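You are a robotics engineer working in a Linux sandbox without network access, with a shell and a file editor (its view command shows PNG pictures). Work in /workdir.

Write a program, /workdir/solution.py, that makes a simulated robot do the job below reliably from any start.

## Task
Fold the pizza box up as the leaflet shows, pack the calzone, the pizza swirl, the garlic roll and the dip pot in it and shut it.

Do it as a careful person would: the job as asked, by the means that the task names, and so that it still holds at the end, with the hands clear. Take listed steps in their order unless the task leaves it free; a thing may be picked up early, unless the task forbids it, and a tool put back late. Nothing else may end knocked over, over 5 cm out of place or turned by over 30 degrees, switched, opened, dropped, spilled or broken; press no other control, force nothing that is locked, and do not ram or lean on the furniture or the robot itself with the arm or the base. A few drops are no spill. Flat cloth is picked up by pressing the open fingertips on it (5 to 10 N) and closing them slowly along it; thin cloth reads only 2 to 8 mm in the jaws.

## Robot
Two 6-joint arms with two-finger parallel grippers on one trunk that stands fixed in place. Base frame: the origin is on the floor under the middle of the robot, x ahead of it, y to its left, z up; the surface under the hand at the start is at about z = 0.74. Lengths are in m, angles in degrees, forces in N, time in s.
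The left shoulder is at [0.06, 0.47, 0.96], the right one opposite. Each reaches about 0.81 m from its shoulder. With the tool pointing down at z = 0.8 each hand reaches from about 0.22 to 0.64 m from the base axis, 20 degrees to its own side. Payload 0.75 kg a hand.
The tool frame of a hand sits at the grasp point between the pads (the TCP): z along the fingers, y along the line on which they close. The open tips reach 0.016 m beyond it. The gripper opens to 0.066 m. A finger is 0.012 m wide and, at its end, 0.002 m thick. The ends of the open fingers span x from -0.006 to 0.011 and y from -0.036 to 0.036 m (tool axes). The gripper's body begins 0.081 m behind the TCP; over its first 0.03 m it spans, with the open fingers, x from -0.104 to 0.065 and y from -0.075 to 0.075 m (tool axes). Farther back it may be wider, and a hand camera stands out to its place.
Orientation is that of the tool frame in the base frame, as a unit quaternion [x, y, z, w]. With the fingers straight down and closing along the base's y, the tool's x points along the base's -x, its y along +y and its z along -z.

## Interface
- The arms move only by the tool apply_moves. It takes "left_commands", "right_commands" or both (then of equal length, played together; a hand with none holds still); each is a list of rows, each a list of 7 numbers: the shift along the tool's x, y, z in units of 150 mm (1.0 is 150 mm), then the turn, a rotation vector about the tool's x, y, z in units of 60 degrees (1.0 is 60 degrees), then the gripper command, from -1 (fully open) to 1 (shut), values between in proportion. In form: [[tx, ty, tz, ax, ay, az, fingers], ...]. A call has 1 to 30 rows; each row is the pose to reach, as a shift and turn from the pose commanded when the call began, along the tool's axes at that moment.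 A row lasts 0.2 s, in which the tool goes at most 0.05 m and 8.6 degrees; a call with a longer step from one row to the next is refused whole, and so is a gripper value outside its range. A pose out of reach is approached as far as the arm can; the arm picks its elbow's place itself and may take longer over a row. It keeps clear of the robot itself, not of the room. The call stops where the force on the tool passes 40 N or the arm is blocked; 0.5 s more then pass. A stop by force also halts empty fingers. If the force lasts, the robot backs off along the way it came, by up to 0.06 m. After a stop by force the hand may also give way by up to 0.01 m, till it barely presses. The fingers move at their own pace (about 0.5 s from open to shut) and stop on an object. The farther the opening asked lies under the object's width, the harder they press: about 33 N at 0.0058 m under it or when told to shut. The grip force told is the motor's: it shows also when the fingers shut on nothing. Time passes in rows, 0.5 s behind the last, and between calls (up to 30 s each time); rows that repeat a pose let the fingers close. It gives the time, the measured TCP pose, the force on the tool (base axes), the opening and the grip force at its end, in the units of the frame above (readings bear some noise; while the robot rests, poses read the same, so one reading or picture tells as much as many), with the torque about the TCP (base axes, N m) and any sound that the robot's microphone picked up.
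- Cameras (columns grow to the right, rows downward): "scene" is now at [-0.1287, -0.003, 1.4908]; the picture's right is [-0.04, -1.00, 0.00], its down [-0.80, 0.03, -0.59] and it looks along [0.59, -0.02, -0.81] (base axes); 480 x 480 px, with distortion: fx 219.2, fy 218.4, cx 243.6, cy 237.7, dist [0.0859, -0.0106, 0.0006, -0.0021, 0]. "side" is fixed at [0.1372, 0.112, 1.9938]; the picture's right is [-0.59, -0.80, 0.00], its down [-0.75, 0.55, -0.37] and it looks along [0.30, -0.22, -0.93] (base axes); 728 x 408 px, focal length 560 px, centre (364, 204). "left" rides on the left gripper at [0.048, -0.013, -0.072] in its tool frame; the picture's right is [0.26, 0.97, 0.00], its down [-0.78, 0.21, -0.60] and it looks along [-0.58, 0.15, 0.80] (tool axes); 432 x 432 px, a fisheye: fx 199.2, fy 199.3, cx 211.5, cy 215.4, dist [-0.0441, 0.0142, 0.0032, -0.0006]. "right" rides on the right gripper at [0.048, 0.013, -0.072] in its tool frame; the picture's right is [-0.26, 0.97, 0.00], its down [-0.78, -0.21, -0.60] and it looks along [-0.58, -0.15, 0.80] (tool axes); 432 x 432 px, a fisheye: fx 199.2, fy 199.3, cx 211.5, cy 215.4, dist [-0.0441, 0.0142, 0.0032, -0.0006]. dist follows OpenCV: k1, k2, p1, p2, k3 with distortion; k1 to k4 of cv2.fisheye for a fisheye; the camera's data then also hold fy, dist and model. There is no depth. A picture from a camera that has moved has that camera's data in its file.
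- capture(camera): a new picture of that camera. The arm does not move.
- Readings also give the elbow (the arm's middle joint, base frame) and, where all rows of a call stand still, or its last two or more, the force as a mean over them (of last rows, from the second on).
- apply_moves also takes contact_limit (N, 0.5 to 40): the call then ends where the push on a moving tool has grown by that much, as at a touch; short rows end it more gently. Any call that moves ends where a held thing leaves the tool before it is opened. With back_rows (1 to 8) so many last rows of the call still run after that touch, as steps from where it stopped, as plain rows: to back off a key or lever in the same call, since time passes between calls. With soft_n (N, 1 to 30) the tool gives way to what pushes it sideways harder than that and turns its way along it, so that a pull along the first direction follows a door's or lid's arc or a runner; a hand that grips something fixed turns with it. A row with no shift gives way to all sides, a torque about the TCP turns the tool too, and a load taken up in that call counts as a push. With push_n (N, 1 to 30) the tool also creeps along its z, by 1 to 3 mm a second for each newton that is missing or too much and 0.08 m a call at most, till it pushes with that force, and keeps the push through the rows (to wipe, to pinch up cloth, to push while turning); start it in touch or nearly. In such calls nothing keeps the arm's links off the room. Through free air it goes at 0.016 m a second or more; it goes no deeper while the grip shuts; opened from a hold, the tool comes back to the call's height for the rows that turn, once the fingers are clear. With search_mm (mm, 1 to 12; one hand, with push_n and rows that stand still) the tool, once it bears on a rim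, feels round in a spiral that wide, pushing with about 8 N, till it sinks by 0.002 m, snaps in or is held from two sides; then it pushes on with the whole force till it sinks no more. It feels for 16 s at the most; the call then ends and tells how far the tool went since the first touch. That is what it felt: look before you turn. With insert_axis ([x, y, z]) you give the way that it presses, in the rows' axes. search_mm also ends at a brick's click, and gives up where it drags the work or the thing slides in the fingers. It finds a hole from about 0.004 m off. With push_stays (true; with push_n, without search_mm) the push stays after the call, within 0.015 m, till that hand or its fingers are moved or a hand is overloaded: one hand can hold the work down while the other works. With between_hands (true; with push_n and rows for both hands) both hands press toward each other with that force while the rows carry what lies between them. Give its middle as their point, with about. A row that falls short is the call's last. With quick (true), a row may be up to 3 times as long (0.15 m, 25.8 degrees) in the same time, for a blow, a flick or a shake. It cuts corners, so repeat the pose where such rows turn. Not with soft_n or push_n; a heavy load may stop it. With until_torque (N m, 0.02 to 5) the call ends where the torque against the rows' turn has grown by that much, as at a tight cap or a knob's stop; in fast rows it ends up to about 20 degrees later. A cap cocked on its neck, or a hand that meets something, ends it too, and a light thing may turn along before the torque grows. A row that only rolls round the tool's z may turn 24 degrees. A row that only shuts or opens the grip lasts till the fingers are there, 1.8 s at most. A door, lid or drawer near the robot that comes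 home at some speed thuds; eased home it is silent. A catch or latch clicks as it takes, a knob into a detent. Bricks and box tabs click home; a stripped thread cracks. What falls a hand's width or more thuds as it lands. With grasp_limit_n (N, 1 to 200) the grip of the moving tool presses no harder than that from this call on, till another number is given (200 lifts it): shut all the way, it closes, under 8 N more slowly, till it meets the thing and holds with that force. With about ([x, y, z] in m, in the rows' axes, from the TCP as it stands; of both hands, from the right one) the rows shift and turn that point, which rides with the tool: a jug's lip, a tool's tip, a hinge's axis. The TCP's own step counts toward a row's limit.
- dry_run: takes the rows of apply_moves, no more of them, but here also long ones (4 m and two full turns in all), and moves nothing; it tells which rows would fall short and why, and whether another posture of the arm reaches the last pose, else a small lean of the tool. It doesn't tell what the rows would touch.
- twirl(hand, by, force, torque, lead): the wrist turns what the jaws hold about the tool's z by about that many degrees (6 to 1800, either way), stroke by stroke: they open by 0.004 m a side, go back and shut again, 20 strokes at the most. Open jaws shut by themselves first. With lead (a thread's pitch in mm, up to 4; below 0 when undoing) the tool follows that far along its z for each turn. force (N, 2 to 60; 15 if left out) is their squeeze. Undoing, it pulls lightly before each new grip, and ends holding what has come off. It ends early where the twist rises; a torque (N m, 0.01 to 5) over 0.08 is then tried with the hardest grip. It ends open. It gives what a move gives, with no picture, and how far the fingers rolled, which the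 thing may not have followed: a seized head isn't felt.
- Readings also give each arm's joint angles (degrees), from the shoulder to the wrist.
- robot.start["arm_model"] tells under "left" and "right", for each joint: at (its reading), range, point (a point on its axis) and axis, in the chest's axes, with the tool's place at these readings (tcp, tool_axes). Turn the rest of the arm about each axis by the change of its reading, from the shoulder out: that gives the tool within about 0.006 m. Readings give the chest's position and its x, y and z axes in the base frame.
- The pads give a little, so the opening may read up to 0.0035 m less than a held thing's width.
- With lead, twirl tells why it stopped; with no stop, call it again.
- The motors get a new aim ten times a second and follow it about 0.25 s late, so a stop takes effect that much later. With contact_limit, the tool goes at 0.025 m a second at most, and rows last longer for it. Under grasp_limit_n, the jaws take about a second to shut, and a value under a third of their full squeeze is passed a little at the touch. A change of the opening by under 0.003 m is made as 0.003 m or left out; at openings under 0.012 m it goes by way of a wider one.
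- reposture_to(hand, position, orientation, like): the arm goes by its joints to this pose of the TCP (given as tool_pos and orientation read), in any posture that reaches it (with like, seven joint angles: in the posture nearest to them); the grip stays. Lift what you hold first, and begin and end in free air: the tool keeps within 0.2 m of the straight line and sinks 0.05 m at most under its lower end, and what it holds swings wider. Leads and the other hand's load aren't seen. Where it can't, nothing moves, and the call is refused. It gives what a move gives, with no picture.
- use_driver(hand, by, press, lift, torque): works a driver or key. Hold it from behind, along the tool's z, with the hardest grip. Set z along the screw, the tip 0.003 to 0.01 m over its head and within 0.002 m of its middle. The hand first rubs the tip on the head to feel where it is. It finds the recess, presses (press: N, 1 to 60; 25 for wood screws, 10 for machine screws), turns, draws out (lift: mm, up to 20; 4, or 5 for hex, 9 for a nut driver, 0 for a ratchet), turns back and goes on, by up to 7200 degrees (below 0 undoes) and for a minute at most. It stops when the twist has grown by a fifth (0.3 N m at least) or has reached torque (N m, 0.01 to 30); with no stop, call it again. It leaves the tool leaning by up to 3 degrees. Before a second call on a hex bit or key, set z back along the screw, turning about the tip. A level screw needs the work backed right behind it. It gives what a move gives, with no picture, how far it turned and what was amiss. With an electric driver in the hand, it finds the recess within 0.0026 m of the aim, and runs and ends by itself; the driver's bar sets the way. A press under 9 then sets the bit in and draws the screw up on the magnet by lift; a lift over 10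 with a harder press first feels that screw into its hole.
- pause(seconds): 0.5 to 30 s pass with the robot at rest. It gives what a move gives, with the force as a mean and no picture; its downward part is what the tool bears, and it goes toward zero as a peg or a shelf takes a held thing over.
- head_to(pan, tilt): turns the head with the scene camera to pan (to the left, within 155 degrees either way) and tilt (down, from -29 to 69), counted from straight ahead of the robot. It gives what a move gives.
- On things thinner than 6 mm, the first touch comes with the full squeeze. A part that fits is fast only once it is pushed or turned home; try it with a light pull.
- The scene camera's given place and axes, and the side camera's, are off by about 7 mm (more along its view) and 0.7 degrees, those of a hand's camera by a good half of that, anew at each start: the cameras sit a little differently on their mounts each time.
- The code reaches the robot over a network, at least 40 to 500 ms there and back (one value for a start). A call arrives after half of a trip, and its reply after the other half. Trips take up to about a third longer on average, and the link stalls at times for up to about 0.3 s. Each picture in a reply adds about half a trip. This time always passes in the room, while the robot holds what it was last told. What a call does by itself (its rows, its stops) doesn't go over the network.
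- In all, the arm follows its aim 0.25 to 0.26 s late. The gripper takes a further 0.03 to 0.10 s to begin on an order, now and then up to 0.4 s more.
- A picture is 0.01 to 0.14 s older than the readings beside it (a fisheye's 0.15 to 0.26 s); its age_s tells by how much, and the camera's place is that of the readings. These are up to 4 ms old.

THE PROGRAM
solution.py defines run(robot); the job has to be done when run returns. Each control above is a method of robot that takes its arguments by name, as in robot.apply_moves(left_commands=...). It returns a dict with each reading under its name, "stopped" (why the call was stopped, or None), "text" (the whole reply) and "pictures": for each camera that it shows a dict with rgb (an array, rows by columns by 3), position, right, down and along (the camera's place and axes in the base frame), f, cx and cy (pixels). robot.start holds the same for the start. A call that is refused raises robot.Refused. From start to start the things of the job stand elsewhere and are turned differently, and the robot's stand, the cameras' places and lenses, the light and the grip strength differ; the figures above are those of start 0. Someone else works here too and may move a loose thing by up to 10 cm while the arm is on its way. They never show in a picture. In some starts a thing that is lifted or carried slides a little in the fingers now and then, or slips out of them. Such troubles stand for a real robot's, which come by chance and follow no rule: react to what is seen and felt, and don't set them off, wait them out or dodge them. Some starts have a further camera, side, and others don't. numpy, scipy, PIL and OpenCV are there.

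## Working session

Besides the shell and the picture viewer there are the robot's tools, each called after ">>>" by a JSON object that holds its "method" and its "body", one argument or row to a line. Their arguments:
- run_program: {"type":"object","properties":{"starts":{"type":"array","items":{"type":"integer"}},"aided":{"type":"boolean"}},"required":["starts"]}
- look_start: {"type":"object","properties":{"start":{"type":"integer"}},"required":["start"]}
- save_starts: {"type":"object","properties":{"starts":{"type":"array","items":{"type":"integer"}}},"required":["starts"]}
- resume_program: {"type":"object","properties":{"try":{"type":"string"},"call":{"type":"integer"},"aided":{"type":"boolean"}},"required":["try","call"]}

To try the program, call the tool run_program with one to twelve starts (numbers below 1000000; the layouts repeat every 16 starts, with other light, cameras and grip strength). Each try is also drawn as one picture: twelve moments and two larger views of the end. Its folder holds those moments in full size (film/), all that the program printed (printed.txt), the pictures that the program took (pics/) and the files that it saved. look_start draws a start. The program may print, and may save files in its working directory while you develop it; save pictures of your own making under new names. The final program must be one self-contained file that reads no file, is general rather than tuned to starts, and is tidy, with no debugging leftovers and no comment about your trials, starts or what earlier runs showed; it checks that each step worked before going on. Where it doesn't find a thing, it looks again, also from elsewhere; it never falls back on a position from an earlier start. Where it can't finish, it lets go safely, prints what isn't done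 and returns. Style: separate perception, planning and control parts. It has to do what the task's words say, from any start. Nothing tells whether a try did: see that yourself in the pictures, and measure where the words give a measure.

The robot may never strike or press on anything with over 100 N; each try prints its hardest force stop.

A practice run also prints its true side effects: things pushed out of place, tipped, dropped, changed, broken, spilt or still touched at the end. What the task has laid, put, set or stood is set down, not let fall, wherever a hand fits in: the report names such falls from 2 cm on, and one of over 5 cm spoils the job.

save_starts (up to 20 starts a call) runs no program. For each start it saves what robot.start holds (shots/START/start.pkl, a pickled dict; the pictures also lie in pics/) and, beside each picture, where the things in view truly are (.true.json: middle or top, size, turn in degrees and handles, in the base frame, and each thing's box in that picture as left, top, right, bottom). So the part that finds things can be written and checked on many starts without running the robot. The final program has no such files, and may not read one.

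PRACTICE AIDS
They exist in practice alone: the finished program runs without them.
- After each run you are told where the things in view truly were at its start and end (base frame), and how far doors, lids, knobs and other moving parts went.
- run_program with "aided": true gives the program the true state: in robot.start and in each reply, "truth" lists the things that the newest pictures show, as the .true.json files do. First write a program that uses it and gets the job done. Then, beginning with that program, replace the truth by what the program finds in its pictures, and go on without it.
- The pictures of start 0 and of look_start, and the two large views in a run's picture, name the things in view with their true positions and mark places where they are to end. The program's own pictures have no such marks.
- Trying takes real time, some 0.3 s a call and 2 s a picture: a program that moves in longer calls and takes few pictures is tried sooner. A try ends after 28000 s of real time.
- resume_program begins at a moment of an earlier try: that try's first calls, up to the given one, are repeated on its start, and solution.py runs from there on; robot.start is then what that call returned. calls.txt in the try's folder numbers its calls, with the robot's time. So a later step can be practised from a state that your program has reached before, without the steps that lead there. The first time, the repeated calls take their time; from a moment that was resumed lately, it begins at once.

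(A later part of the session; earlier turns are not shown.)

```bash
cd /workdir; cat src/job.py
```

```text
from control import *

# ---------------------------------------------------------------------------
# Control: moving about, looking, and shifting the box
# ---------------------------------------------------------------------------


class Workplace:
    """The two arms, what is known of the room and the box, and the moves that every step needs."""

    def __init__(self, robot):
        self.robot = robot
        self.arms = self.left, self.right = Arm(robot, "left"), Arm(robot, "right")
        self.box = self.room = self.planner = self.eye = None
        self.food, self.filled = {}, False
        self.doubts, self.misses = {}, 0

    def parking(self, arm):
        return Aim.tip_at(np.array([330, 490 * np.sign(arm.shoulder[1]), TABLE + 280]), DOWN, OPEN)

    def scene(self):
        picture = self.robot.capture(camera="scene")["pictures"]["scene"]
        return View(picture, self.eye or stated_frame(picture))

    def discover(self):
        """Find the blank and the room with the scene camera."""
        for pan, tilt in ((-12, 54), (0, 48), (-25, 58)):
            self.robot.head_to(pan=pan, tilt=tilt)
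            self.eye = None
            view = self.scene()
            self.box = find_blank(view)
            count, share = support(self.box, [view])
            if count > 150 and share > 0.6:
                self.room = survey(view, self.box)
                self.planner = Planner(self.room, [arm.shoulder for arm in self.arms])
                return view
        raise Failure("the flat box is not in sight")

    def prepare(self):
        """Survey the table, and calibrate the arms and the cameras on the flat blank."""
        for arm in self.arms:
            self.park(arm)
        for _ in range(3):
            self.discover()
            shots = []
            for arm in self.arms:
                shots.append([])
                for aim in calibration_poses(arm, self.box, self.room):
                    self.travel(arm, aim)
                    arm.learn()
                    shots[-1].append(arm.shoot())
                self.park(arm)
            view = self.scene()
            if norm(find_blank(view).place - self.box.place) > 4:
                continue
            fits, blank, agreeing = calibrate(shots, self.box)
            if agreeing >= 0.7:
                for arm, fit in zip(self.arms, fits):
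                    arm.calibrate(*fit)
                view.frame = blank.frame @ self.box.frame.inverse() @ view.frame
                resect(view, blank, [10] * 3 + [0.7] * 3)
                self.box, self.eye = blank, view.frame
                self.room = self.planner.room = survey(view, blank)
                return
        raise Failure("the cameras' pictures of the blank do not agree")

    def travel(self, arm, aim):
        """Fly to an aim, by way of higher points where the direct way is not clear."""
        def raised(end, height):
            return end.shifted(Z * max(0, TABLE + height - end.frame.p[2])).opened(aim.width)

        needed, best = min(25, self.planner.headroom([arm.aim, aim], self.box).min() - 5), (-np.inf, None)
        routes = [[]] + [[raised(arm.aim, height), raised(aim, height)] for height in (140, 210, 290)]
        for route in routes + [[route[0], self.parking(arm).opened(aim.width), route[1]] for route in routes[1:]]:
            path, angles = [], [arm.wanted]
            for point in route + [aim]:
                leg = arm.flight(point, angles[-1])
                if leg is None:
                    break
                path, angles = path + leg[0], angles + leg[1]
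            else:
                best = max(best, (self.planner.headroom(path, self.box).min(), (path, angles[1:])), key=lambda way: way[0])
                if best[0] >= needed:
                    break
        if best[0] < min(needed, 0):
            raise Failure(f"the {arm.name} arm has no clear way to {np.round(aim.frame.p)}")
        arm.play(*best[1], 0)
        arm.realign()

    def park(self, arm):
        if self.planner is None:
            arm.fly(self.parking(arm))
        elif norm(arm.aim.frame.p - self.parking(arm).frame.p) > 30:
            self.travel(arm, self.parking(arm))

    def withdraw(self, arm):
        """Let go of whatever the hand holds or presses, and back out along the fingers."""
        arm.engaged = False
        if norm(arm.aim.frame.p - self.parking(arm).frame.p) < 30:
            return
        squeezing = 1 < arm.width < 20 or arm.width > arm.aim.width + 2
        arm.restart(arm.aim.width, arm.commanded)
        with suppress(Failure):
            arm.move(arm.aim.opened(min(OPEN, arm.width + 16 * squeezing)), hold=3)
        for way in ([arm.aim.backed(30), arm.aim.backed(60).shifted(Z * 30)], [arm.aim.shifted(Z * 70)]):
            with suppress(Failure):
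                return arm.move(*way)

    def clear(self):
        """Both hands off the work and out of the scene camera's way."""
        for arm in self.arms:
            self.withdraw(arm)
        for arm in self.arms:
            with suppress(Failure):
                self.park(arm)

    def look(self, views):
        """Update the box from pictures. If it is not in them, doubt the creases seen last, find it by the head and fail."""
        least = 0.62 - 0.04 * min(self.misses, 3)
        found = track(self.box, views, False, least) or track(self.box, views, True, least)
        if found is None:
            self.clear()
            self.box, self.misses = self.box.loosened(self.doubts | self.box.unsure), self.misses + 1
            self.box = self.box.at((track(self.box, [self.scene()], wide=True) or self.box).place)
            raise Failure("the box is not where it was")
        self.box, self.doubts, self.misses = found, self.box.unsure or self.doubts, 0

    def make_way(self, arm):
        for other in self.arms:
            if other is not arm and not other.engaged:
                self.park(other)

    def inspect(self, name):
        """See from above how far a crease is folded, if that is not known."""
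        if name in self.box.unsure:
            self.make_way(self.right)
            views = []
            for aim in overviews(self.right, self.box, name):
                self.travel(self.right, aim)
                views.append(self.right.view())
            self.look(views)

    def approach(self, arm, kind, name=None, work=None, hover=lambda plan: plan.hover()):
        """Get the box to a place that suits a manoeuvre and the hand over it; the manoeuvre, from a fresh look."""
        work = [(kind, name)] if work is None else work
        for enough in (12, 6, 0, -10, -15):
            self.station(work)
            self.make_way(arm)
            self.travel(arm, hover(self.planner.manoeuvre(kind, name, self.box)))
            arm.learn()
            before = self.box
            self.look([arm.view()])
            if norm((self.box.place - before.place) * [1, 1, 3]) < 45 and self.better_place(work, enough) is None:
                return self.planner.manoeuvre(kind, name, self.box)
        raise Failure("the box does not stay where it is needed")

    def handle(self, goal):
        """The raised side by which the box is best taken to a place, or None."""
        ends = np.array([self.box.place, goal.place])
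        margins = {name: self.planner.margins(Straddle, name, self.box, ends).min(1).max()
                   for name in SIDES if self.box.angles[name] > 65}
        return max(margins, key=margins.get) if max(margins.values(), default=-np.inf) > -10 else None

    def better_place(self, work, enough=12, held=False):
        """The box at a place that suits the work clearly better than its own, unless that leaves enough margin.

        A box that cannot be held by a side is not turned, nor moved at all once there is food in it.
        """
        margin = self.planner.rate(work, self.box, self.box.place[None])[0] if work else np.inf
        if margin < enough - 15 * self.filled:
            goal, best = self.planner.best_place(work, self.box)
            if not held and self.handle(goal) is None:
                if self.filled:
                    return None
                goal, best = self.planner.best_place(work, self.box, may_turn=False)
            if best > margin + (3 if held else 7) and norm((goal.place - self.box.place) * [1, 1, 3]) > 10:
                return goal
        return None

    def station(self, work):
        """Move the box if the work cannot well be done where it is."""
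        goal = self.better_place(work)
        if goal is None:
            return
        self.unhold()
        side = self.handle(goal)
        if side:
            self.approach(self.right, Straddle, side, work=[])
            self.carry(self.planner.manoeuvre(Straddle, side, self.box, goal), goal)
            self.right.move(self.right.aim.shifted(-Z * 3))
            self.unpinch()
        else:
            self.slide(self.approach(self.right, Slide, work=[]), goal)

    def carry(self, grip, goal):
        """Take the box by a side and draw it to a place."""
        self.pinch(grip, 20, 0)
        there = type(grip)(goal, grip.option, grip.name).gripping(90, 20)
        self.right.reach(self.right.aim.shifted(Z * 3), there.shifted(Z * 3))
        self.box = goal

    def slide(self, plan, goal):
        """Drag the box to a place, going on by as much as the hand stays behind."""
        arm, press = self.right, -Z * 21
        arm.reach(plan.aim().shifted(Z * 8))
        arm.move(plan.aim(), plan.aim().pushing(press), step=3, hold=3)
        hold, place = arm.frame.inverse() @ plan.box.frame, goal.place
        for _ in range(3):
            arm.move(Slide(goal.at(place), 0).aim().pushing(press), step=8, swing=3, hold=2)
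            self.box = self.box.at(Box(arm.frame @ hold).place)
            place = place + goal.place - self.box.place
        there = Slide(self.box, 0).aim()
        arm.move(there.pushing(press), there, there.shifted(Z * 5), there.shifted(Z * 100))

    def pinch(self, grip, depth, lean):
        """Take a raised flap between the right hand's fingers, whose squeeze brings it in line with them."""
        arm, before, angle = self.right, self.box, self.box.angles[grip.name]

        def around(angle, inner=0.0, outer=0.0):
            width = CARD + depth * sin(abs(90 + lean - angle)) + inner + outer
            aim = grip.on_flap(angle, grip.length - depth, lean, width, -1)
            return aim.shifted(-inner * grip.outer * aim.frame.R[:, 1])

        wide, shut = around(angle, 10, 10 + 0.4 * max(0, 90 - angle)), around(angle).opened(0)
        self.box = before.loosened({grip.name: (1, 106)})
        arm.reach(wide.backed(depth + 15))
        arm.reach(wide, step=12)
        arm.move(around(angle, 5, 5), shut, shut, shut, around(90 + lean).opened(0), step=5, hold=2, grasp_limit_n=200)
        if arm.sensed("finger_force") < 15:
            arm.grip(14, 3)
            arm.grip(0, 5)
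        self.check_pinch()
        self.box, arm.engaged = before, True

    def check_pinch(self):
        if not 0.8 < self.right.width < 7:
            raise Failure("the right hand does not hold the card")

    def unpinch(self):
        self.right.move(self.right.aim.opened(24), hold=4)
        self.right.move(self.right.aim.backed(60))
        self.right.engaged = False

    def hold(self, aim, press):
        """Keep the box in place with the left hand's shut fingers."""
        self.travel(self.left, aim.shifted(Z * 80))
        self.left.reach(aim.shifted(Z * 8))
        self.left.move(aim, aim.pushing(-Z * press), step=3, hold=2)
        self.left.engaged = True

    def unhold(self):
        if self.left.engaged:
            self.left.move(self.left.aim.shifted(Z * 3), self.left.aim.shifted(Z * 80))
            self.left.engaged = False


# ---------------------------------------------------------------------------
# Control: the steps of the job
# ---------------------------------------------------------------------------

FRONT = {"front wall": (0, 99), "curl": (0, 96)}
LID = {"back wall": (0, 96), "lid": (0, 96), "flap": (-30, 120)}
LID_OPEN = {"back wall": (21, 66), "lid": (-15, 39)}
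LID_AJAR = {"back wall": (24, 96), "lid": (2, 98), "flap": (53, 98)}


class Job(Workplace):
    """Each step looks at what is there, does what is still missing and looks again."""

    def span(self, plan, angle):
        """Set the inner fingertip down firmly and close the outer one on the flap's edge; the pivot's place and the press.

        A flat flap is first nudged up, as far as its crease's friction keeps it, for a deeper hold.
        """
        arm, reach, flat = self.right, plan.reach(angle), isinstance(plan, Prise)
        inside = min(20, OPEN - 3.5 - reach)
        width, floor = min(reach + inside + 5, OPEN), reach - 8 if angle < 24 else 14
        level, share = (-atan2(CARD, width), 0.3) if flat else (-1.5, 0)
        arm.reach(plan.standing(inside, level, width, 12 + plan.length * sin(angle)))
        arm.reach(plan.standing(inside, level, width, 6), step=10)
        arm.move(plan.standing(inside, level, width), plan.standing(inside, level, width, -1, -Z * 22, share), step=3, hold=3)
        force = -Z * 22 * np.clip(27 / max(arm.force[2], 1), 0.9, 1.6)
        if flat:
            arm.move(replace(plan.standing(inside, level, width, -1, force, share), width=floor), hold=5, grasp_limit_n=9)
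            arm.move(replace(plan.standing(inside, level + 2, arm.width, -1, force), width=floor), swing=1)
            arm.move(replace(plan.standing(inside, level + 2.3, arm.width, -1, force), width=width), hold=3)
            arm.move(plan.standing(inside, level, width, -1, force, share), hold=2)
            force += Z * min(0, arm.contact_force()[2] - 21)
        stance = plan.standing(inside, level, width, -1, force, share)
        arm.move(replace(stance, width=floor), hold=5, grasp_limit_n=min(plan.GRIP, 11))
        return min(inside, -plan.crease.inverse()(arm.tip(-plan.outer))[0]), force

    def lever(self, plan):
        """With the inner fingertip as the pivot, draw the flap's edge up on the outer one.

        The grip eases off as the hand leans, so that the pivot does not slide. An upright hand gives way to any twist.
        """
        arm, angle = self.right, self.box.angles[plan.name]
        self.box = self.box.loosened({plan.name: (0, min(angle + 54, 100))})
        inside, force = self.span(plan, angle)
        width, floor, push = arm.width, arm.aim.width, plan.crease.R[:, 0] * plan.PUSH
        force, excess, twist, ease = force - push / 2, np.zeros(3), 0.0, 0.0
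        with suppress(Failure):
            for lean in plan.LEANS:
                grip = min(plan.GRIP, float(np.interp(lean, [-1, 2, 5, 13, 18, 24, 30], [11, 16, 19, 19, 14, 8, 7])))
                overload = norm(arm.force) + arm.surge(plan.standing(inside, lean, width, -1).frame) - 33
                force += np.clip([0.4 * excess[0], 0.4 * excess[1], max(excess[2], overload)], -8, [8, 8, 14])
< truncated lines 308-444 >
...200)
                arm.settle(1, 2.5)
        return 35

    def squeeze(self, plan, width):
        """Close the inner wall up, then draw it down and ease the grip, so that the tabs sink into their slots."""
        arm = self.left
        arm.move(plan.around(width), step=5)
        arm.settle(3, 2.5)
        shut = plan.around(9).opened(0)
        arm.move(plan.around((width + 9) / 2), shut.pushing(-Z * 4), step=3, hold=8, grasp_limit_n=200)
        for _ in range(4):
            if arm.width > 9.5:
                arm.wait(5)
        arm.move(shut.shifted(-Z * 2).pushing(-Z * 16), hold=15)
        arm.move(shut.shifted(-Z * 2).pushing(-Z * 8), hold=20, grasp_limit_n=8)
        self.unpinch()
        if arm.width < 13:
            self.seat_tabs(plan)
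        arm.move(arm.aim.opened(30 if self.tabs_home() else OPEN), hold=4, grasp_limit_n=200)
        arm.move(arm.aim.shifted(Z * 100))

    def seat_tabs(self, plan):
        """Press the rolled wall down square, and harder still until both tabs have clicked."""
        arm, seat = self.right, plan.on_top()
        self.box = self.box.loosened(FRONT)
        self.travel(arm, plan.hover())
        arm.reach(seat.shifted(Z * 25), seat.shifted(Z * 10))
        for press in (12, 20, 27, 33):
            if (press < 25 or not self.tabs_home()) and norm(arm.force) < 32 and arm.tip()[2] > TABLE + 42:
                arm.move(seat.pushing(-Z * press), step=4, hold=8)
        arm.move(seat, seat.shifted(Z * 25), plan.hover(), step=15)

    def tabs_home(self):
        return self.left.clicks + self.right.clicks >= 2

    def fold_front(self):
        """Raise the front wall, roll the inner wall over the ears and press its tabs home."""
        left, right = self.arms
        self.unhold()
        for _ in range(9):
            if self.tabs_home():
                self.box, self.doubts = self.box.folded(front_wall=90, wall_top=87, inner_wall=92), {}
                return
            self.inspect("front wall")
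            if min(self.box.angles["front wall"], self.box.angle("curl")) > 80:
                self.seat_tabs(Seat(self.box, 0))
                continue
            kind = Scoop if self.box.angles["front wall"] < 33 else RollOver
            work = [(kind, None)]
            grip = self.approach(right, Handle, "near side", work if self.better_place([(Handle, "near side")]) else [])
            self.carry(grip, self.better_place(work, Planner.AMPLE, held=True) or self.box)
            held = Handle(self.box).held()
            overhangs = self.room.support(held.frame(fingertip())) < 8
            right.move(held, held.shifted(-Z * 3) if overhangs else held.pushing(-Z * 8), hold=2)
            self.check_pinch()
            plan = self.approach(left, kind, work=[])
            self.box = self.box.loosened(FRONT)
            if kind is Scoop:
                self.scoop(plan, held)
            else:
                self.squeeze(Seat(self.box, 0), self.roll_over(plan))
        raise Failure("the front wall's tabs do not click home")

    def approach_lid(self, kind, name, work):
        """With the left hand holding the base down, get the right one ready for a manoeuvre on the lid."""
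        unsure = self.box.unsure
        self.station(work)
        if not self.left.engaged:
            self.hold(self.approach(self.left, kind, name, work, lambda plan: plan.hold().shifted(Z * 120)).hold(), 12)
        self.box = self.box.loosened(unsure)
        return self.approach(self.right, kind, name, [])

    def swing_lid(self, plan):
        """Take the lid by its flap and lead it through the keys of a manoeuvre."""
        keys = [plan.start()] + plan.KEYS[1:]
        self.pinch(Straddle(self.box, 0, "flap"), plan.DEPTH, keys[0][2] - 90)
        self.box = self.box.folded(back_wall=42, lid=14).loosened(LID)
        for before, key in zip(keys, keys[1:]):
            self.right.move(*[plan.aim(*step[:3]) for step in np.linspace(before, key, 9)[1:]])
            self.check_pinch()
            if key[3]:
                self.right.wait(key[3])
        flap = keys[-1][2]
        self.box = self.box.folded(flap=flap, near_back_ear=90, far_back_ear=90)
        self.box = self.box.loosened(LID_OPEN | {"flap": (flap - 21, flap + 24)})
        self.unpinch()

    def raise_lid(self):
        """Crease the back wall and the lid, so that the lid stands open."""
        for _ in range(3):
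            if "lid" in self.box.unsure:
                self.travel(self.right, LidLift(self.box, 0).hover())
                self.look([self.right.view(), self.scene()])
            if self.box.raised() > 40 and self.box.angles["flap"] < 25:
                return
            if self.box.raised() < 12:
                self.prise("flap")
            self.swing_lid(self.approach_lid(LidLift, None, [(LidLift, None)]))
        raise Failure("the lid does not stay up")

    def fold_wing(self, name):
        """Roll a wing of the raised lid far enough in for it to spring back square."""
        arm, work = self.right, [(Wing, other) for other in WINGS[WINGS.index(name):]] + [(FlapFold, None)]
        for enough in (84, 84, 80, 76):
            plan = self.approach_lid(Wing, name, work)
            start = self.box.angles[name]
            if start >= enough:
                return
            self.box = self.box.loosened(LID_OPEN | {name: (start - 12, 106)})
            arm.reach(plan.aim(start, 46).backed(45))
            arm.reach(plan.aim(start, 46), step=12)
            arm.move(plan.aim(start, 0), hold=5, grasp_limit_n=200)
            self.check_pinch()
            arm.move(*[plan.aim(angle, 0) for angle in np.linspace(start, plan.GOAL, 25)[1:]], swing=8)
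            arm.wait(30)
            arm.move(*[plan.aim(angle, 0) for angle in np.linspace(plan.GOAL, 88, 10)[1:]], swing=8)
            self.box = self.box.folded(**{name: 88}).loosened({name: (55, 106)})
            self.unpinch()
        raise Failure(f"the {name} does not stay turned in")

    def fold_flap(self):
        for enough in (62, 62, 55):
            plan = self.approach_lid(FlapFold, None, [(FlapFold, None)])
            if self.box.angles["flap"] >= enough:
                self.unhold()
                return self.park(self.right)
            self.swing_lid(plan)
        raise Failure("the flap does not stay turned in")

    def see_food(self, view, middle, reach):
        """Update where the food lies; the pieces that the view shows."""
        seen = find_foods(view, self.room, middle, reach, self.food)
        self.food |= seen
        return seen

    def seek(self, food):
        """Look for a piece of food from above the board, the box and the table round them; one on edge is laid flat."""
        board, box, upended = self.room.board_frame, self.box.frame, None
        for point in (board([-60, 0, 0]), board([70, 0, 0]), (board.p + box.p) / 2, box([0, 40, 0]),
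                      board([-150, 0, 0]), board([170, 0, 0]), board([0, 90, 0]), board([100, -130, 0])):
            self.travel(self.left, lookout(self.left, point))
            view = self.left.view()
            if food in self.see_food(view, point, 190):
                return
            upended = find_upended(view, self.room, point, 190, self.food) if upended is None else upended
        self.food.pop(food, None)
        if upended is not None and all(norm(place.p - upended.p) > 35 for place in self.food.values()):
            behind, beyond = toppling(self.box, upended)
            self.travel(self.left, behind.shifted(Z * 80))
            self.left.reach(behind.shifted(Z * 25), behind, step=12)
            self.left.move(beyond, step=4)
            self.left.move(beyond.shifted(Z * 80))
        raise Failure(f"the {food} is not seen lying flat")

    def in_box(self, food):
        return np.abs(self.box.frame.inverse()(self.food[food].p)[:2]).max() < 80

    def lies_ready(self, food, plan):
        """Whether a piece of food is seen right under the open fingers."""
        seen = find_foods(self.left.view(), self.room, plan.place.p, 60, {food: plan.place})
        return food in seen and norm(seen[food].p - plan.place.p) < 12

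    def go_over(self, food):
        """Bring the left fingers just over a piece of food that is seen to stay where it is; the way to take it."""
        arm = self.left
        for attempt in range(6):
            if food not in self.food:
                self.seek(food)
            before = self.food[food]
            self.travel(arm, self.planner.picking(food, self.food, self.box).hover())
            arm.learn()
            if food not in self.see_food(arm.view(), before.p, 130):
                self.seek(food)
            if norm(self.food[food].p - before.p) < 15:
                plan = self.planner.picking(food, self.food, self.box)
                self.travel(arm, plan.hover())
                arm.reach(plan.aim().backed(35))
                if attempt > 2 or self.lies_ready(food, plan):
                    return plan
                arm.move(plan.hover())
        raise Failure(f"the {food} does not stay where it is seen")

    def carry_food(self, plan, goal):
        """Take a piece of food to a goal, or else put it back; whether it was in the fingers all the way."""
        arm = self.left
        arm.reach(plan.aim(), step=12)
        arm.grip(0, 9, grasp_limit_n=4)
        if not self.loaded():
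            return self.release()
        try:
            arm.move(plan.aim().shifted(Z * (TABLE + 67 - plan.place.p[2])).opened(0), step=15)
            return self.set_down(goal)
        except Failure:
            self.set_down(plan.aim())
            raise

    def loaded(self):
        return self.left.width > 25

    def set_down(self, goal):
        arm = self.left
        if self.loaded():
            self.travel(arm, goal.shifted(Z * 63).opened(0))
        if self.loaded():
            arm.reach(goal.shifted(Z * 11).opened(0), step=15)
            arm.reach(goal.opened(0), step=6)
        return self.release()

    def release(self):
        """Open the left hand a little and raise it; whether it held anything."""
        arm, held = self.left, self.loaded()
        arm.grip(min(arm.width + 11, OPEN) if held else 50)
        arm.move(arm.aim.shifted(Z * 25), arm.aim.shifted(Z * 80), step=15)
        return held

    def pack(self, food):
        """Set a piece of food down in its slot; one that fell into the box or lies off its slot is moved if the fingers fit."""
        placed = False
        for attempt in range(6):
            slots = self.approach(self.left, Packing, work=[(Packing, None), (Closing, None)])
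            self.see_food(self.left.view(), self.box.frame.p, 110)
            if food not in self.food:
                self.seek(food)
            if self.in_box(food) and (attempt > 3 or placed and norm(self.food[food].p - slots.slot(food).p) < 22
                                      or self.planner.picking(food, self.food, self.box).margin < 0):
                return
            plan = self.go_over(food)
            del self.food[food]
            self.filled = True
            placed = self.carry_food(plan, slots.aim(food, plan.hold))
            if placed:
                self.food[food] = slots.slot(food)
        raise Failure(f"the {food} does not get into the box")

    def shut(self):
        for _ in range(4):
            if "lid" not in self.box.unsure:
                self.close_lid()
            self.clear()
            self.box = self.box.folded(back_wall=88, lid=92, flap=87).loosened(LID_AJAR)
            self.look([self.scene()])
            if self.box.raised() > 173:
                return
        raise Failure("the lid does not stay shut")

    def close_lid(self):
        """Push the lid over, tuck its flap in behind the front wall and press it home."""
        left, right = self.arms
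        plan = self.approach(left, Closing)
        wall, lid = self.box.angles["back wall"], self.box.angles["lid"]
        forward = self.box.frame.R[:, 1]
        self.hold(plan.hold(), 12)
        self.box = self.box.loosened(LID_AJAR)
        way = [plan.on_lid(angle, lid) for angle in np.linspace(wall, 90, 9)]
        self.travel(right, way[0].shifted(-forward * 70 + Z * 40))
        right.reach(way[0].shifted(-forward * 40))
        right.move(*way, *[plan.on_lid(90, angle) for angle in np.linspace(lid, 45, 5)[1:]])
        left.move(left.aim.shifted(Z * 4), left.aim.shifted(forward * 60 + Z * 60))
        left.engaged = False
        right.move(*[plan.on_lid(90, angle) for angle in (52, 60, 68)])
        right.rest()
        self.box = self.box.folded(back_wall=90, lid=67, flap=74).loosened({"lid": (55, 79), "flap": (53, 98)})
        left.reach(plan.corner(69, 74, 8, 62).shifted(forward * 40 + Z * 70))
        self.look([left.view()])
        plan, self.box = Closing(self.box, 0), self.box.loosened(LID_AJAR)
        corner = plan.corner(self.box.angles["lid"] + 2, 74, 8, 62)
        left.reach(corner.shifted(forward * 3 + Z * 15))
        left.reach(corner, step=6)
        left.rest()
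        right.move(right.aim.shifted(Z * 10 - forward * 10), plan.backstop(30, 40), plan.backstop(20))
        right.reach(plan.backstop(1), step=10)
        right.rest()
        for key in plan.TUCK:
            left.reach(plan.corner(*key), step=4, swing=3, hold=2)
        left.move(plan.corner(83, 90, 10, 45), plan.corner(84, 90, 8, 62), step=4, swing=3, hold=2)
        left.reach(plan.corner(90, 90, 8, 62), step=6, swing=3, hold=3)
        right.move(plan.backstop(25), plan.backstop(25, 100))
        left.move(left.aim.shifted(Z * 100))

    def steps(self):
        yield "survey the table", self.prepare
        for name in SIDES:
            yield f"fold up the {name}", partial(self.fold_up, name)
        for name in EARS:
            yield f"turn in the {name}", partial(self.turn_ear, name)
        yield "lock the front wall", self.fold_front
        yield "raise the lid", self.raise_lid
        for name in WINGS:
            yield f"turn in the {name}", partial(self.fold_wing, name)
        yield "turn in the flap", self.fold_flap
        for food in Packing.SLOTS:
            yield f"pack the {food}", partial(self.pack, food)
        yield "shut the lid", self.shut

    def attempt(self, step, tries=4):
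        """Do a step, clearing the hands and starting it again where it fails; the last trouble, or None."""
        for _ in range(tries):
            try:
                return step()
            except (Failure, ValueError, self.robot.Refused) as error:
                trouble = error
            self.clear()
        return trouble


def run(robot):
    job = Job(robot)
    steps = list(job.steps())
    for number, (_, step) in enumerate(steps):
        trouble = job.attempt(step)
        if trouble:
            print(f"Stopped because {trouble}. Not done: {', '.join(label for label, _ in steps[number:])}.")
            return
    job.clear()
    print("The box is folded, packed and shut.")
```

```bash
cd /workdir; sed -n 305,448p src/job.py
```

```text
                grip = min(plan.GRIP, float(np.interp(lean, [-1, 2, 5, 13, 18, 24, 30], [11, 16, 19, 19, 14, 8, 7])))
                overload = norm(arm.force) + arm.surge(plan.standing(inside, lean, width, -1).frame) - 33
                force += np.clip([0.4 * excess[0], 0.4 * excess[1], max(excess[2], overload)], -8, [8, 8, 14])
                stance = plan.standing(inside, lean, width, -1, force).twisting(twist)
                arm.move(replace(stance, width=floor), swing=2, hold=0, grasp_limit_n=grip - ease)
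                excess = arm.contact_force() - push - Z * np.interp(lean, [11, 30], [plan.PRESS, 16])
                twist += 0.7 * (arm.sensed("torque") @ arm.frame.R[:, 2]) * (plan.option == 0)
                ease = float(np.clip(ease + arm.sensed("finger_force") - grip - 0.5, 0, 3))
                inside, width = inside - (width - arm.width) / 2, arm.width
                if width < floor + 1 or arm.sensed("finger_force") < 2 or abs(arm.wanted[4]) < plan.BEND + 2:
                    break
            else:
                arm.wait(3)
        clear, width = min(inside + 4, OPEN - 3 - plan.length), min(OPEN, max(width + 12, 40))
        with suppress(Failure):
            arm.move(plan.standing(inside, lean, arm.width, 0.5), plan.standing(clear, lean, width, 2), hold=2)
        way = [plan.standing(clear, lean, width, 10), plan.standing(clear, lean / 2, width, 22 + plan.length)]
        arm.move(*way if arm.solve(way) else [arm.aim.backed(30 + plan.length)], hold=0)

    def overfold(self, name):
        arm = self.right
        self.approach(arm, Straddle, name, [])
        goal = self.better_place([(Overfold, name)], Planner.AMPLE, held=True) or self.box
        plan = self.planner.manoeuvre(Overfold, name, goal)
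        grip = Overfold(self.box, plan.option, name)
        self.travel(arm, grip.hover())
        end = name.split()[0]
        nearby = {f"{end} front ear": (-60, 15), f"{end} back ear": (-60, 15), f"{end} wing": (0, 21)}
        self.box = self.box.loosened({name: (1, 106)} | nearby)
        self.pinch(grip, plan.DEPTH, -8)
        arm.move(plan.gripping(85, plan.DEPTH))
        self.box = self.box.at(goal.place)
        self.check_pinch()
        arm.move(*plan.way())
        arm.wait(30)
        arm.move(*plan.way()[::-1])
        self.box = self.box.folded(**{name: 88}).loosened({name: (61, 106)})
        self.unpinch()

    def prise(self, name):
        """Lever a flap up until the fingers can take it."""
        for enough in [52] * 9 + [44] * 5:
            self.inspect(name)
            if self.box.angles[name] >= enough:
                return
            self.lever(self.approach(self.right, Prise if self.box.angles[name] < 12 else Lever, name))
        raise Failure(f"the {name} does not come up")

    def fold_up(self, name):
        """Fold a side so that it stays upright."""
        for enough in (84, 84, 80, 76):
            self.prise(name)
            if self.box.angles[name] >= enough:
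                return
            self.overfold(name)
        raise Failure(f"the {name} does not stay upright")

    def turn_ear(self, name):
        """Turn an ear in, at a place that also suits the next ones as far as they can share one."""
        arm, work = self.right, [(Ear, other) for other in EARS[EARS.index(name):3] or [name]]
        self.inspect(name)
        for enough in (76, 76, 70, 65):
            self.station(work)
            anchor = Ear(self.box, 0, name).hold()
            if not self.left.engaged or norm(anchor.frame.p - self.left.aim.frame.p) > 25:
                self.unhold()
                self.hold(self.approach(self.left, Ear, name, work, lambda plan: plan.hold().shifted(Z * 90)).hold(), 10)
            angle = self.box.angles[name]
            self.box = self.box.loosened({name: (angle - 12, angle + 12) if angle < 70 else (angle - 45, 111)})
            plan = self.approach(arm, Ear, name, [], lambda plan: self.ear_hover(plan, self.ear_roll(plan)))
            start, roll = self.box.angles[name], self.ear_roll(plan)
            if start >= enough:
                return
            twist, flip = roll % 180, roll - roll % 180
            self.travel(arm, self.ear_hover(plan, roll))
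            self.box = self.box.loosened({name: (-60, max(start + 6, 60))})
            arm.reach(plan.aim(start, 24, roll).shifted(Z * 24))
            arm.reach(plan.aim(start, 24, roll), step=12)
            arm.move(*[plan.aim(start + twist * s, 24 - 16 * s, roll - twist * s) for s in (0.25, 0.5, 0.75, 1)],
                     plan.aim(start + twist, 0, flip), hold=4, grasp_limit_n=200)
            self.check_pinch()
            self.box = self.box.loosened({name: (-60, 111)})
            arm.move(*[plan.aim(a, 0, flip, 2) for a in np.linspace(start + twist, plan.goal, 28)[1:]], swing=8)
            arm.wait(4)
            self.check_pinch()
            arm.move(*[plan.aim(a, 0, flip) for a in np.linspace(plan.goal, 84, 12)[1:]], swing=8)
            self.box = self.box.folded(**{name: 84})
            self.unpinch()
        raise Failure(f"the {name} does not stay turned in")

    def ear_hover(self, plan, roll):
        return plan.aim(self.box.angles[plan.name], 24, roll).shifted(Z * 85)

    def ear_roll(self, plan):
        """The way round, and the twist at the start, with which the wrist can follow an ear all the way."""
        arm, start = self.right, self.box.angles[plan.name]
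        for roll in (0, 180, 15, 195, 30, 210):
            q = arm.posture(plan.aim(start, 0, roll).frame)
            way = [plan.aim(a, 0, roll - roll % 180) for a in np.arange(start + roll % 180, plan.goal + 5, 10)]
            if q is not None and abs(q[5]) < 172 and arm.solve(way, q):
                return roll
        raise Failure(f"the wrist cannot follow the {plan.name}")

    def scoop(self, plan, held):
        """Crease the front wall, so that it stays off the table."""
        left, right = self.arms
        right.move(held.shifted(Z * plan.LIFT), step=12)
        self.check_pinch()
        before, under, onward = plan.way()
        left.reach(before.shifted(Z * 70), before, step=20)
        left.move(under, step=10)
        right.move(held, held.pushing(-Z * 8), step=10, hold=2)
        left.move(onward, step=8)
        self.push_front(plan, 50, 42)
        left.wait(6)
        left.move(plan.behind(65), plan.behind(40), plan.behind(40).backed(80), step=15)
        self.unpinch()

    def push_front(self, plan, start, tilt):
        for wall in np.linspace(start, 90, 4):
            self.left.move(plan.behind(wall, tilt), step=6)
            self.left.settle(1, 2.5)

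    def roll_over(self, plan):
        """Roll the inner wall over the ears; the opening at which the left fingers then lie round both walls."""
        arm, angles = self.left, self.box.angles
        wall = angles["front wall"]
        if angles["wall top"] + angles["inner wall"] > 55:
            self.travel(arm, plan.behind(wall - 10, 48).backed(70))
            arm.reach(plan.behind(wall - 10, 48).backed(20))
            self.push_front(plan, wall - 10, 48)
            for key in plan.AGAIN:
                arm.move(plan.aim(*key).pushing(-Z * 12 * (key[1] > 90)), step=6, swing=3, hold=3, grasp_limit_n=200)
            return 17
        before, under = plan.entry()
        arm.reach(before.shifted(Z * 80), before)
        arm.move(under, step=8)
        for key in plan.KEYS:
            if key[0] > min(wall + 3, 74):
                arm.move(plan.aim(*key), step=6, swing=3, grasp_limit_n=200)
                arm.settle(1, 2.5)
        return 35

    def squeeze(self, plan, width):
```

```bash
cd /workdir; cat src/vision.py
```

```text
from box import *

# ---------------------------------------------------------------------------
# Perception: pictures, and the box's edges in them
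# ---------------------------------------------------------------------------

SPACING, DOUBT, SHARP = 5.0, 0.2, 50.0


def stated_frame(picture):
    axes = Rotation.from_matrix(np.array([picture[key] for key in ("right", "down", "along")]).T).as_matrix()
    return Frame(axes, 1000 * np.array(picture["position"]))


def nudge(values):
    """A small correction from three shifts and three turns."""
    return Frame(turn(values[3:6]), values[:3])


class View:
    """A picture and its camera's frame: x to the right, y down, z along the line of sight."""

    def __init__(self, picture, frame):
        self.picture, self.frame = picture, frame
        self.rgb = np.asarray(picture["rgb"], np.float32)
        grey = self.rgb.mean(2)
        dark = cv2.morphologyEx(np.uint8(grey < 0.38 * np.percentile(grey, 92)), cv2.MORPH_OPEN, np.ones((5, 5)))
        self.usable = 1.0 - cv2.dilate(dark, np.ones((7, 7)))
        self.shade = np.log(self.rgb @ np.float32([0, 0.35, 0.65]) + 20)
        self.slopes = {}

    def project(self, points, frame=None):
        frame, lens = frame or self.frame, self.picture
        x, y, z = np.moveaxis((points - frame.p) @ frame.R, -1, 0)
        k = list(lens.get("dist", [])) + [0] * 5
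        if lens.get("model") == "fisheye":
            radius = np.hypot(x, y) + 1e-9
            angle = np.minimum(np.arctan2(radius, z), 1.7)
            a2 = angle * angle
            scale = angle * (1 + a2 * (k[0] + a2 * (k[1] + a2 * (k[2] + a2 * k[3])))) / radius
            x, y = x * scale, y * scale
        else:
            x, y = x / np.maximum(z, 1), y / np.maximum(z, 1)
            r2 = np.minimum(x * x + y * y, 4)
            scale = 1 + r2 * (k[0] + r2 * (k[1] + r2 * k[4]))
            x, y = (x * scale + 2 * k[2] * x * y + k[3] * (r2 + 2 * x * x),
                    y * scale + 2 * k[3] * x * y + k[2] * (r2 + 2 * y * y))
        return np.stack([lens["f"] * x + lens["cx"], lens.get("fy", lens["f"]) * y + lens["cy"]], -1)

    @staticmethod
    def at(image, pixels):
        """The image's values at a two-dimensional array of pixels; zero outside it."""
        return cv2.remap(image.astype(np.float32, copy=False), pixels.astype(np.float32), None, cv2.INTER_LINEAR)

    def darkening(self, pixels, normals, blur):
        """How fast the picture darkens along the normals, and how fast it changes across them."""
        if blur not in self.slopes:
            smooth = cv2.GaussianBlur(self.shade, (0, 0), blur)
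            self.slopes[blur] = np.dstack([g * self.usable * blur for g in np.gradient(smooth)[::-1]])
        slope = self.at(self.slopes[blur], pixels)
        return (-slope[..., 0] * normals[..., 0] - slope[..., 1] * normals[..., 1],
                np.abs(slope[..., 0] * normals[..., 1] - slope[..., 1] * normals[..., 0]))

    def from_above(self, xs, ys, height=0.0):
        """A level plane as seen in this picture, x along the rows: colours, and where they can be used."""
        pixels = self.project(np.stack(np.meshgrid(xs, ys, [TABLE + height], indexing="ij"), -1)[:, :, 0])
        return self.at(self.rgb, pixels), self.at(self.usable, pixels) > 0.99


def inside(outline, points):
    """Which of the points lie within a polygon."""
    a = np.asarray(outline, float)
    b = np.roll(a, -1, 0)
    x, y = points[..., :1], points[..., 1:2]
    crossing = a[:, 0] + (y - a[:, 1]) * (b[:, 0] - a[:, 0]) / (b[:, 1] - a[:, 1] + 1e-12)
    return (((a[:, 1] > y) != (b[:, 1] > y)) & (x < crossing)).sum(-1) % 2 == 1


def outline_samples():
    """Points round every panel of the blank: its number, the point, the outward direction and the crease, if on one."""
    samples = []
    for number, (name, panel) in enumerate(PANELS.items()):
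        joined = {other: other for other in PANELS if PANELS[other].parent == name}
        joined |= {panel.parent: name} if panel.parent else {}
        corners = np.array(panel.outline, float)
        for a, b in zip(corners, np.roll(corners, -1, 0)):
            count = int(norm(b - a) / SPACING)
            for point in np.linspace(a, b, 2 * count + 1)[1::2]:
                out = unit([b[1] - a[1], a[0] - b[0]])
                out = -out if inside(corners, point + 0.5 * out) else out
                crease = [c for other, c in joined.items() if inside(PANELS[other].outline, point + 0.5 * out)]
                samples.append((number, [*point, 0], [*out, 0], crease[0] if crease else ""))
    return [np.array(column) for column in zip(*samples)]


def placed(box, panels, flat):
    """Where points of the flat blank are now, each on the panel with the given number."""
    frames = box.placements().values()
    R, p = np.array([frame.R for frame in frames]), np.array([frame.p for frame in frames])
    return np.einsum("nij,nj->ni", R[panels], flat) + p[panels]


class Edges:
    """The edges of a box's known panels that a camera can see.

    Their normals point to the side that should be darker: off a flat panel, into a raised one.
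    `either` is the weight of the opposite contrast.
    """

    PANEL, POINT, OUT, CREASE = outline_samples()

    def __init__(self, box, view, without=()):
        frames, names = box.placements(), box.known()
        known = np.isin(list(PANELS), names)
        creases = [name for name in names[1:] if box.angles[name] > SHARP and name not in without]
        chosen = known[self.PANEL] & np.isin(self.CREASE, [""] + creases)
        self.panel, self.flat, out, cut = self.PANEL[chosen], self.POINT[chosen], self.OUT[chosen], self.CREASE[chosen] == ""
        eyes = np.array([frame.inverse()(view.frame.p) for frame in frames.values()])
        raised = np.array([frame.R[2, 2] < 0.9 for frame in frames.values()])[self.panel]
        inner = eyes[self.panel, 2] > CARD / 2
        rim = raised & (cut | ~inner) & (((eyes[self.panel] - self.flat) * out).sum(1) > 0)
        self.flat[:, 2] = CARD * (inner != rim)
        self.flat[inner & ~cut] -= CARD / 2 * out[inner & ~cut]
        self.either = 0.7 * (raised | ~cut)
        darker = np.where(rim[:, None], np.outer(2 * inner - 1, Z), out * (1 - 2 * raised[:, None]))
        points = self.points(box)
        pixels = view.project(points)
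        along, inward = (view.project(self.points(box, way)) - pixels for way in (np.cross(out, Z), darker))
        self.scale = np.linalg.norm(along, axis=1)
        normals = along[:, ::-1] * [1, -1] / (self.scale[:, None] + 1e-9)
        self.normals = normals * np.where((normals * inward).sum(1, keepdims=True) < 0, -1, 1)
        seen = self.scale > 0.08
        for number in np.flatnonzero(known):
            frame, outline = frames[list(PANELS)[number]], list(PANELS.values())[number].outline
            start, ends = eyes[number] - Z * CARD / 2, (points - frame.p) @ frame.R - Z * CARD / 2
            behind = np.flatnonzero((start[2] * ends[:, 2] < 0) & (self.panel != number))
            share = start[2] / (start[2] - ends[behind, 2:])
            seen[behind] &= ~inside(outline, start + share * (ends[behind] - start))
        self.keep(seen)

    def keep(self, chosen):
        for key in ("panel", "flat", "either", "normals", "scale"):
            setattr(self, key, getattr(self, key)[chosen])
        return self

    def points(self, box, offset=0.0):
        return placed(box, self.panel, self.flat + offset)

    def evidence(self, view, pixels, blur, spin=0.0):
        """How far the picture speaks for or against each edge at these pixels (one row per guess)."""
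        along, across = view.darkening(pixels, self.normals @ turn(Z * spin)[:2, :2], blur)
        strength = np.maximum(np.maximum(along, -self.either * along) - across, 0)
        return strength / (strength + 0.03) - DOUBT * view.at(view.usable, pixels)

    def shares(self, pixels):
        """Edges that fall on the same line of the picture share its evidence."""
        i, j = cKDTree(pixels).query_pairs(7, output_type="ndarray").T
        apart, normals = pixels[j] - pixels[i], self.normals[i]
        across, along = (apart * normals).sum(1), apart[:, 0] * normals[:, 1] - apart[:, 1] * normals[:, 0]
        same = ((np.abs(across) < 2) & (np.abs(along) < SPACING / 2 * self.scale[i])
                & (np.abs((normals * self.normals[j]).sum(1)) > 0.9))
        return 1 / (1 + np.bincount(np.r_[i[same], j[same]], minlength=len(pixels)))

    def match(self, view, pixels, reach):
        """Where each edge is found within `reach` pixels, and whether it is found at all."""
        offsets = np.arange(-reach - 0.5, reach + 0.6, 0.5)
        rows = pixels[None] + offsets[:, None, None] * self.normals
        along, across = view.darkening(rows, self.normals, 0.8)
        strength = np.maximum(along, -self.either * along)
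        peaks = (strength[1:-1] >= strength[:-2]) & (strength[1:-1] > strength[2:]) & (strength > across)[1:-1]
        merit = peaks * np.minimum(strength[1:-1], 0.08) * np.exp(-(offsets[1:-1, None] / reach) ** 2)
        best, column = 1 + merit.argmax(0), np.arange(len(pixels))
        before, peak, after = (strength[best + i, column] for i in (-1, 0, 1))
        shift = offsets[best] + 0.25 * (before - after) / np.minimum(before - 2 * peak + after, -1e-9)
        found = (merit.max(0) > 0) & (peak > 0.012)
        return pixels + np.where(found, shift, 0)[:, None] * self.normals, found


def solve(residuals, start, spread, rounds=4, centre=None, softness=0.6):
    """Robust Gauss-Newton on pixel residuals, with a prior of the given spread about `centre`."""
    values, spread = np.array(start, float), np.asarray(spread, float)
    centre = np.array(start if centre is None else centre, float)
    for _ in range(rounds):
        errors = residuals(values)
        J = np.stack([(residuals(values + step) - errors) * 1e3 for step in np.diag(spread) * 1e-3], 1)
        change = np.zeros(len(values))
        for _ in range(6):
            weights = 1 / (1 + ((errors + J @ change) / softness) ** 2)
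            change = -np.linalg.solve(J.T @ (J * weights[:, None]) + np.eye(len(values)),
                                      J.T @ (weights * errors) + (values - centre) / spread)
        values = values + change * spread
    return values


def likely_places(box, views, reach, spin, step, count):
    """The box moved to where its edges fit best, within `reach` millimetres and `spin` degrees; the best first."""
    grid = np.arange(-reach, reach + step / 2, step)
    shifts = np.stack(np.meshgrid(grid, grid, [0]), -1).reshape(-1, 1, 3)
    turns = np.linspace(-spin, spin, 1 + 2 * math.ceil(spin / step * 2.5))
    scores, pivot = np.zeros((len(turns), len(shifts))), None
    for view in views:
        edges = Edges(box, view)
        if len(edges.panel):
            edges.keep(slice(None, None, 1 + len(edges.panel) // 300))
            points, blur = edges.points(box), max(1.0, round(0.7 * step * np.median(edges.scale)))
            pivot = np.average(points, 0, edges.scale ** 2) if pivot is None else pivot
            for i, angle in enumerate(turns):
                pixels = view.project(Frame.about(pivot, Z * angle)(points) + shifts)
                scores[i] += edges.evidence(view, pixels, blur, angle).sum(1)
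    if pivot is None:
        return [box]
    cube = scores.reshape(len(turns), len(grid), -1)
    peaks = np.flatnonzero(cube == maximum_filter(cube, 3))
    return [replace(box, frame=(Frame.about(pivot, Z * turns[i]) @ box.frame).shifted(shifts[j, 0]))
            for i, j in zip(*np.unravel_index(peaks[np.argsort(-scores.flat[peaks])[:count]], scores.shape))]


def search_place(box, views, reach, spin, step):
    return likely_places(box, views, reach, spin, step, 1)[0]


def merit(box, views, without=()):
    """How well a box explains the pictures, leaving out the lines of some creases."""
    total = 0.0
    for view in views:
        edges = Edges(box, view, without)
        if len(edges.panel):
            pixels = view.project(edges.points(box))
            total += edges.evidence(view, pixels[None], 1.0)[0] @ edges.shares(pixels)
    return total


def refine(box, views, creases=(), reaches=(3, 2, 1.5)):
    """The box with its place and the named creases fitted to the edges nearby."""
    def changed(values):
        guess = box.folded(**{name: box.angle(name) + value for name, value in zip(creases, values[3:])})
        return replace(guess, frame=box.frame @ Frame(turn(Z * values[2]), [*values[:2], 0]))

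    def residuals(values):
        guess = changed(values)
        return np.concatenate([((view.project(edges.points(guess)) - found) * edges.normals).sum(1)
                               for view, edges, found in matches])

    values = np.zeros(3 + len(creases))
    for reach in reaches:
        matches = [(view, *matched(changed(values), view, reach)) for view in views]
        values = solve(residuals, values, [10, 10, 3] + [2] * len(creases), 2, 0 * values, reach / 3)
    return changed(values)


def matched(box, view, reach):
    """The box's edges that are found in a view, and the pixels where they are."""
    edges = Edges(box, view)
    if not len(edges.panel):
        return edges, np.zeros((0, 2))
    pixels, found = edges.match(view, view.project(edges.points(box)), reach)
    return edges.keep(found), pixels[found]


def support(box, views):
    """How many points of the box's edges are in sight, and the share of them that the pictures confirm."""
    hits = [np.zeros(0, bool)]
    for view in views:
        edges = Edges(box, view)
        if len(edges.panel):
            pixels = view.project(edges.points(box))
            hits.append(edges.match(view, pixels, 1.5)[1][view.at(view.usable, pixels[None])[0] > 0.99])
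    hits = np.concatenate(hits)
    return len(hits), hits.sum() / max(len(hits), 1)


def find_blank(view):
    """The flat blank, wherever it lies in front of the robot."""
    guesses = [search_place(Box(Frame(turn(Z * yaw), [380, -170, TABLE])), [view], 220, 15, 10) for yaw in (-30, 0, 30)]
    fits = [refine(search_place(guess, [view], 12, 4, 3), [view], reaches=(2.5, 1.5)) for guess in guesses]
    return max(fits, key=lambda box: np.prod(support(box, [view])))


def likely_folds(box, views, name, without):
    """The box with one unsure crease at each angle that fits better than its neighbours, and how well."""
    guesses = [box.folded(**{name: angle}) for angle in np.arange(box.unsure[name][0], box.unsure[name][1] + 1, 3)]
    merits = [merit(guess, views, without) - 0.03 * abs(guess.angle(name) - box.angle(name)) for guess in guesses]
    return [(value, guess) for value, top, guess in zip(merits, maximum_filter(merits, 3), guesses) if value == top]


def locate(box, views, wide):
    """The box at the place where its known panels fit best."""
    places = [box] + likely_places(box, views, *((120, 24, 8) if wide else (32, 6, 4)), 4)
    places = [refine(search_place(place, views, 6, 2, 1.5), views) for place in places]
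    return max(places, key=lambda place: merit(place, views) - 0.1 * norm(place.place - box.place))


def track(box, views, wide=False, least=0.62):
    """The box as the pictures show it, with its unsure creases settled, or None if they confirm too few edges.

    An unsure lid may hide the known panels, so the box is then also sought in the shape that it is believed to have.
    """
    believed = [locate(replace(box, unsure={}), views, wide)] if "lid" in box.unsure else []
    guesses = [locate(box, views, wide)] + [box.at(guess.place) for guess in believed]
    without = [part for name, span in box.unsure.items() if span[0] <= SHARP for part in (CURL if name == "curl" else [name])]
    for name in sorted(box.unsure, key=lambda name: list(PANELS).index(CURL[0] if name == "curl" else name)):
        folds = [fold for guess in guesses for fold in likely_folds(guess, views, name, without)]
        guesses = [guess for _, guess in sorted(folds, key=lambda fold: -fold[0])[:4]]
    fits = [refine(guess, views, list(box.unsure), (2, 1.5)) for guess in guesses + believed]
    best = max(fits, key=lambda fit: merit(fit, views, without))
    count, share = support(best, views)
    return best if count > 50 and share > least else None
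```

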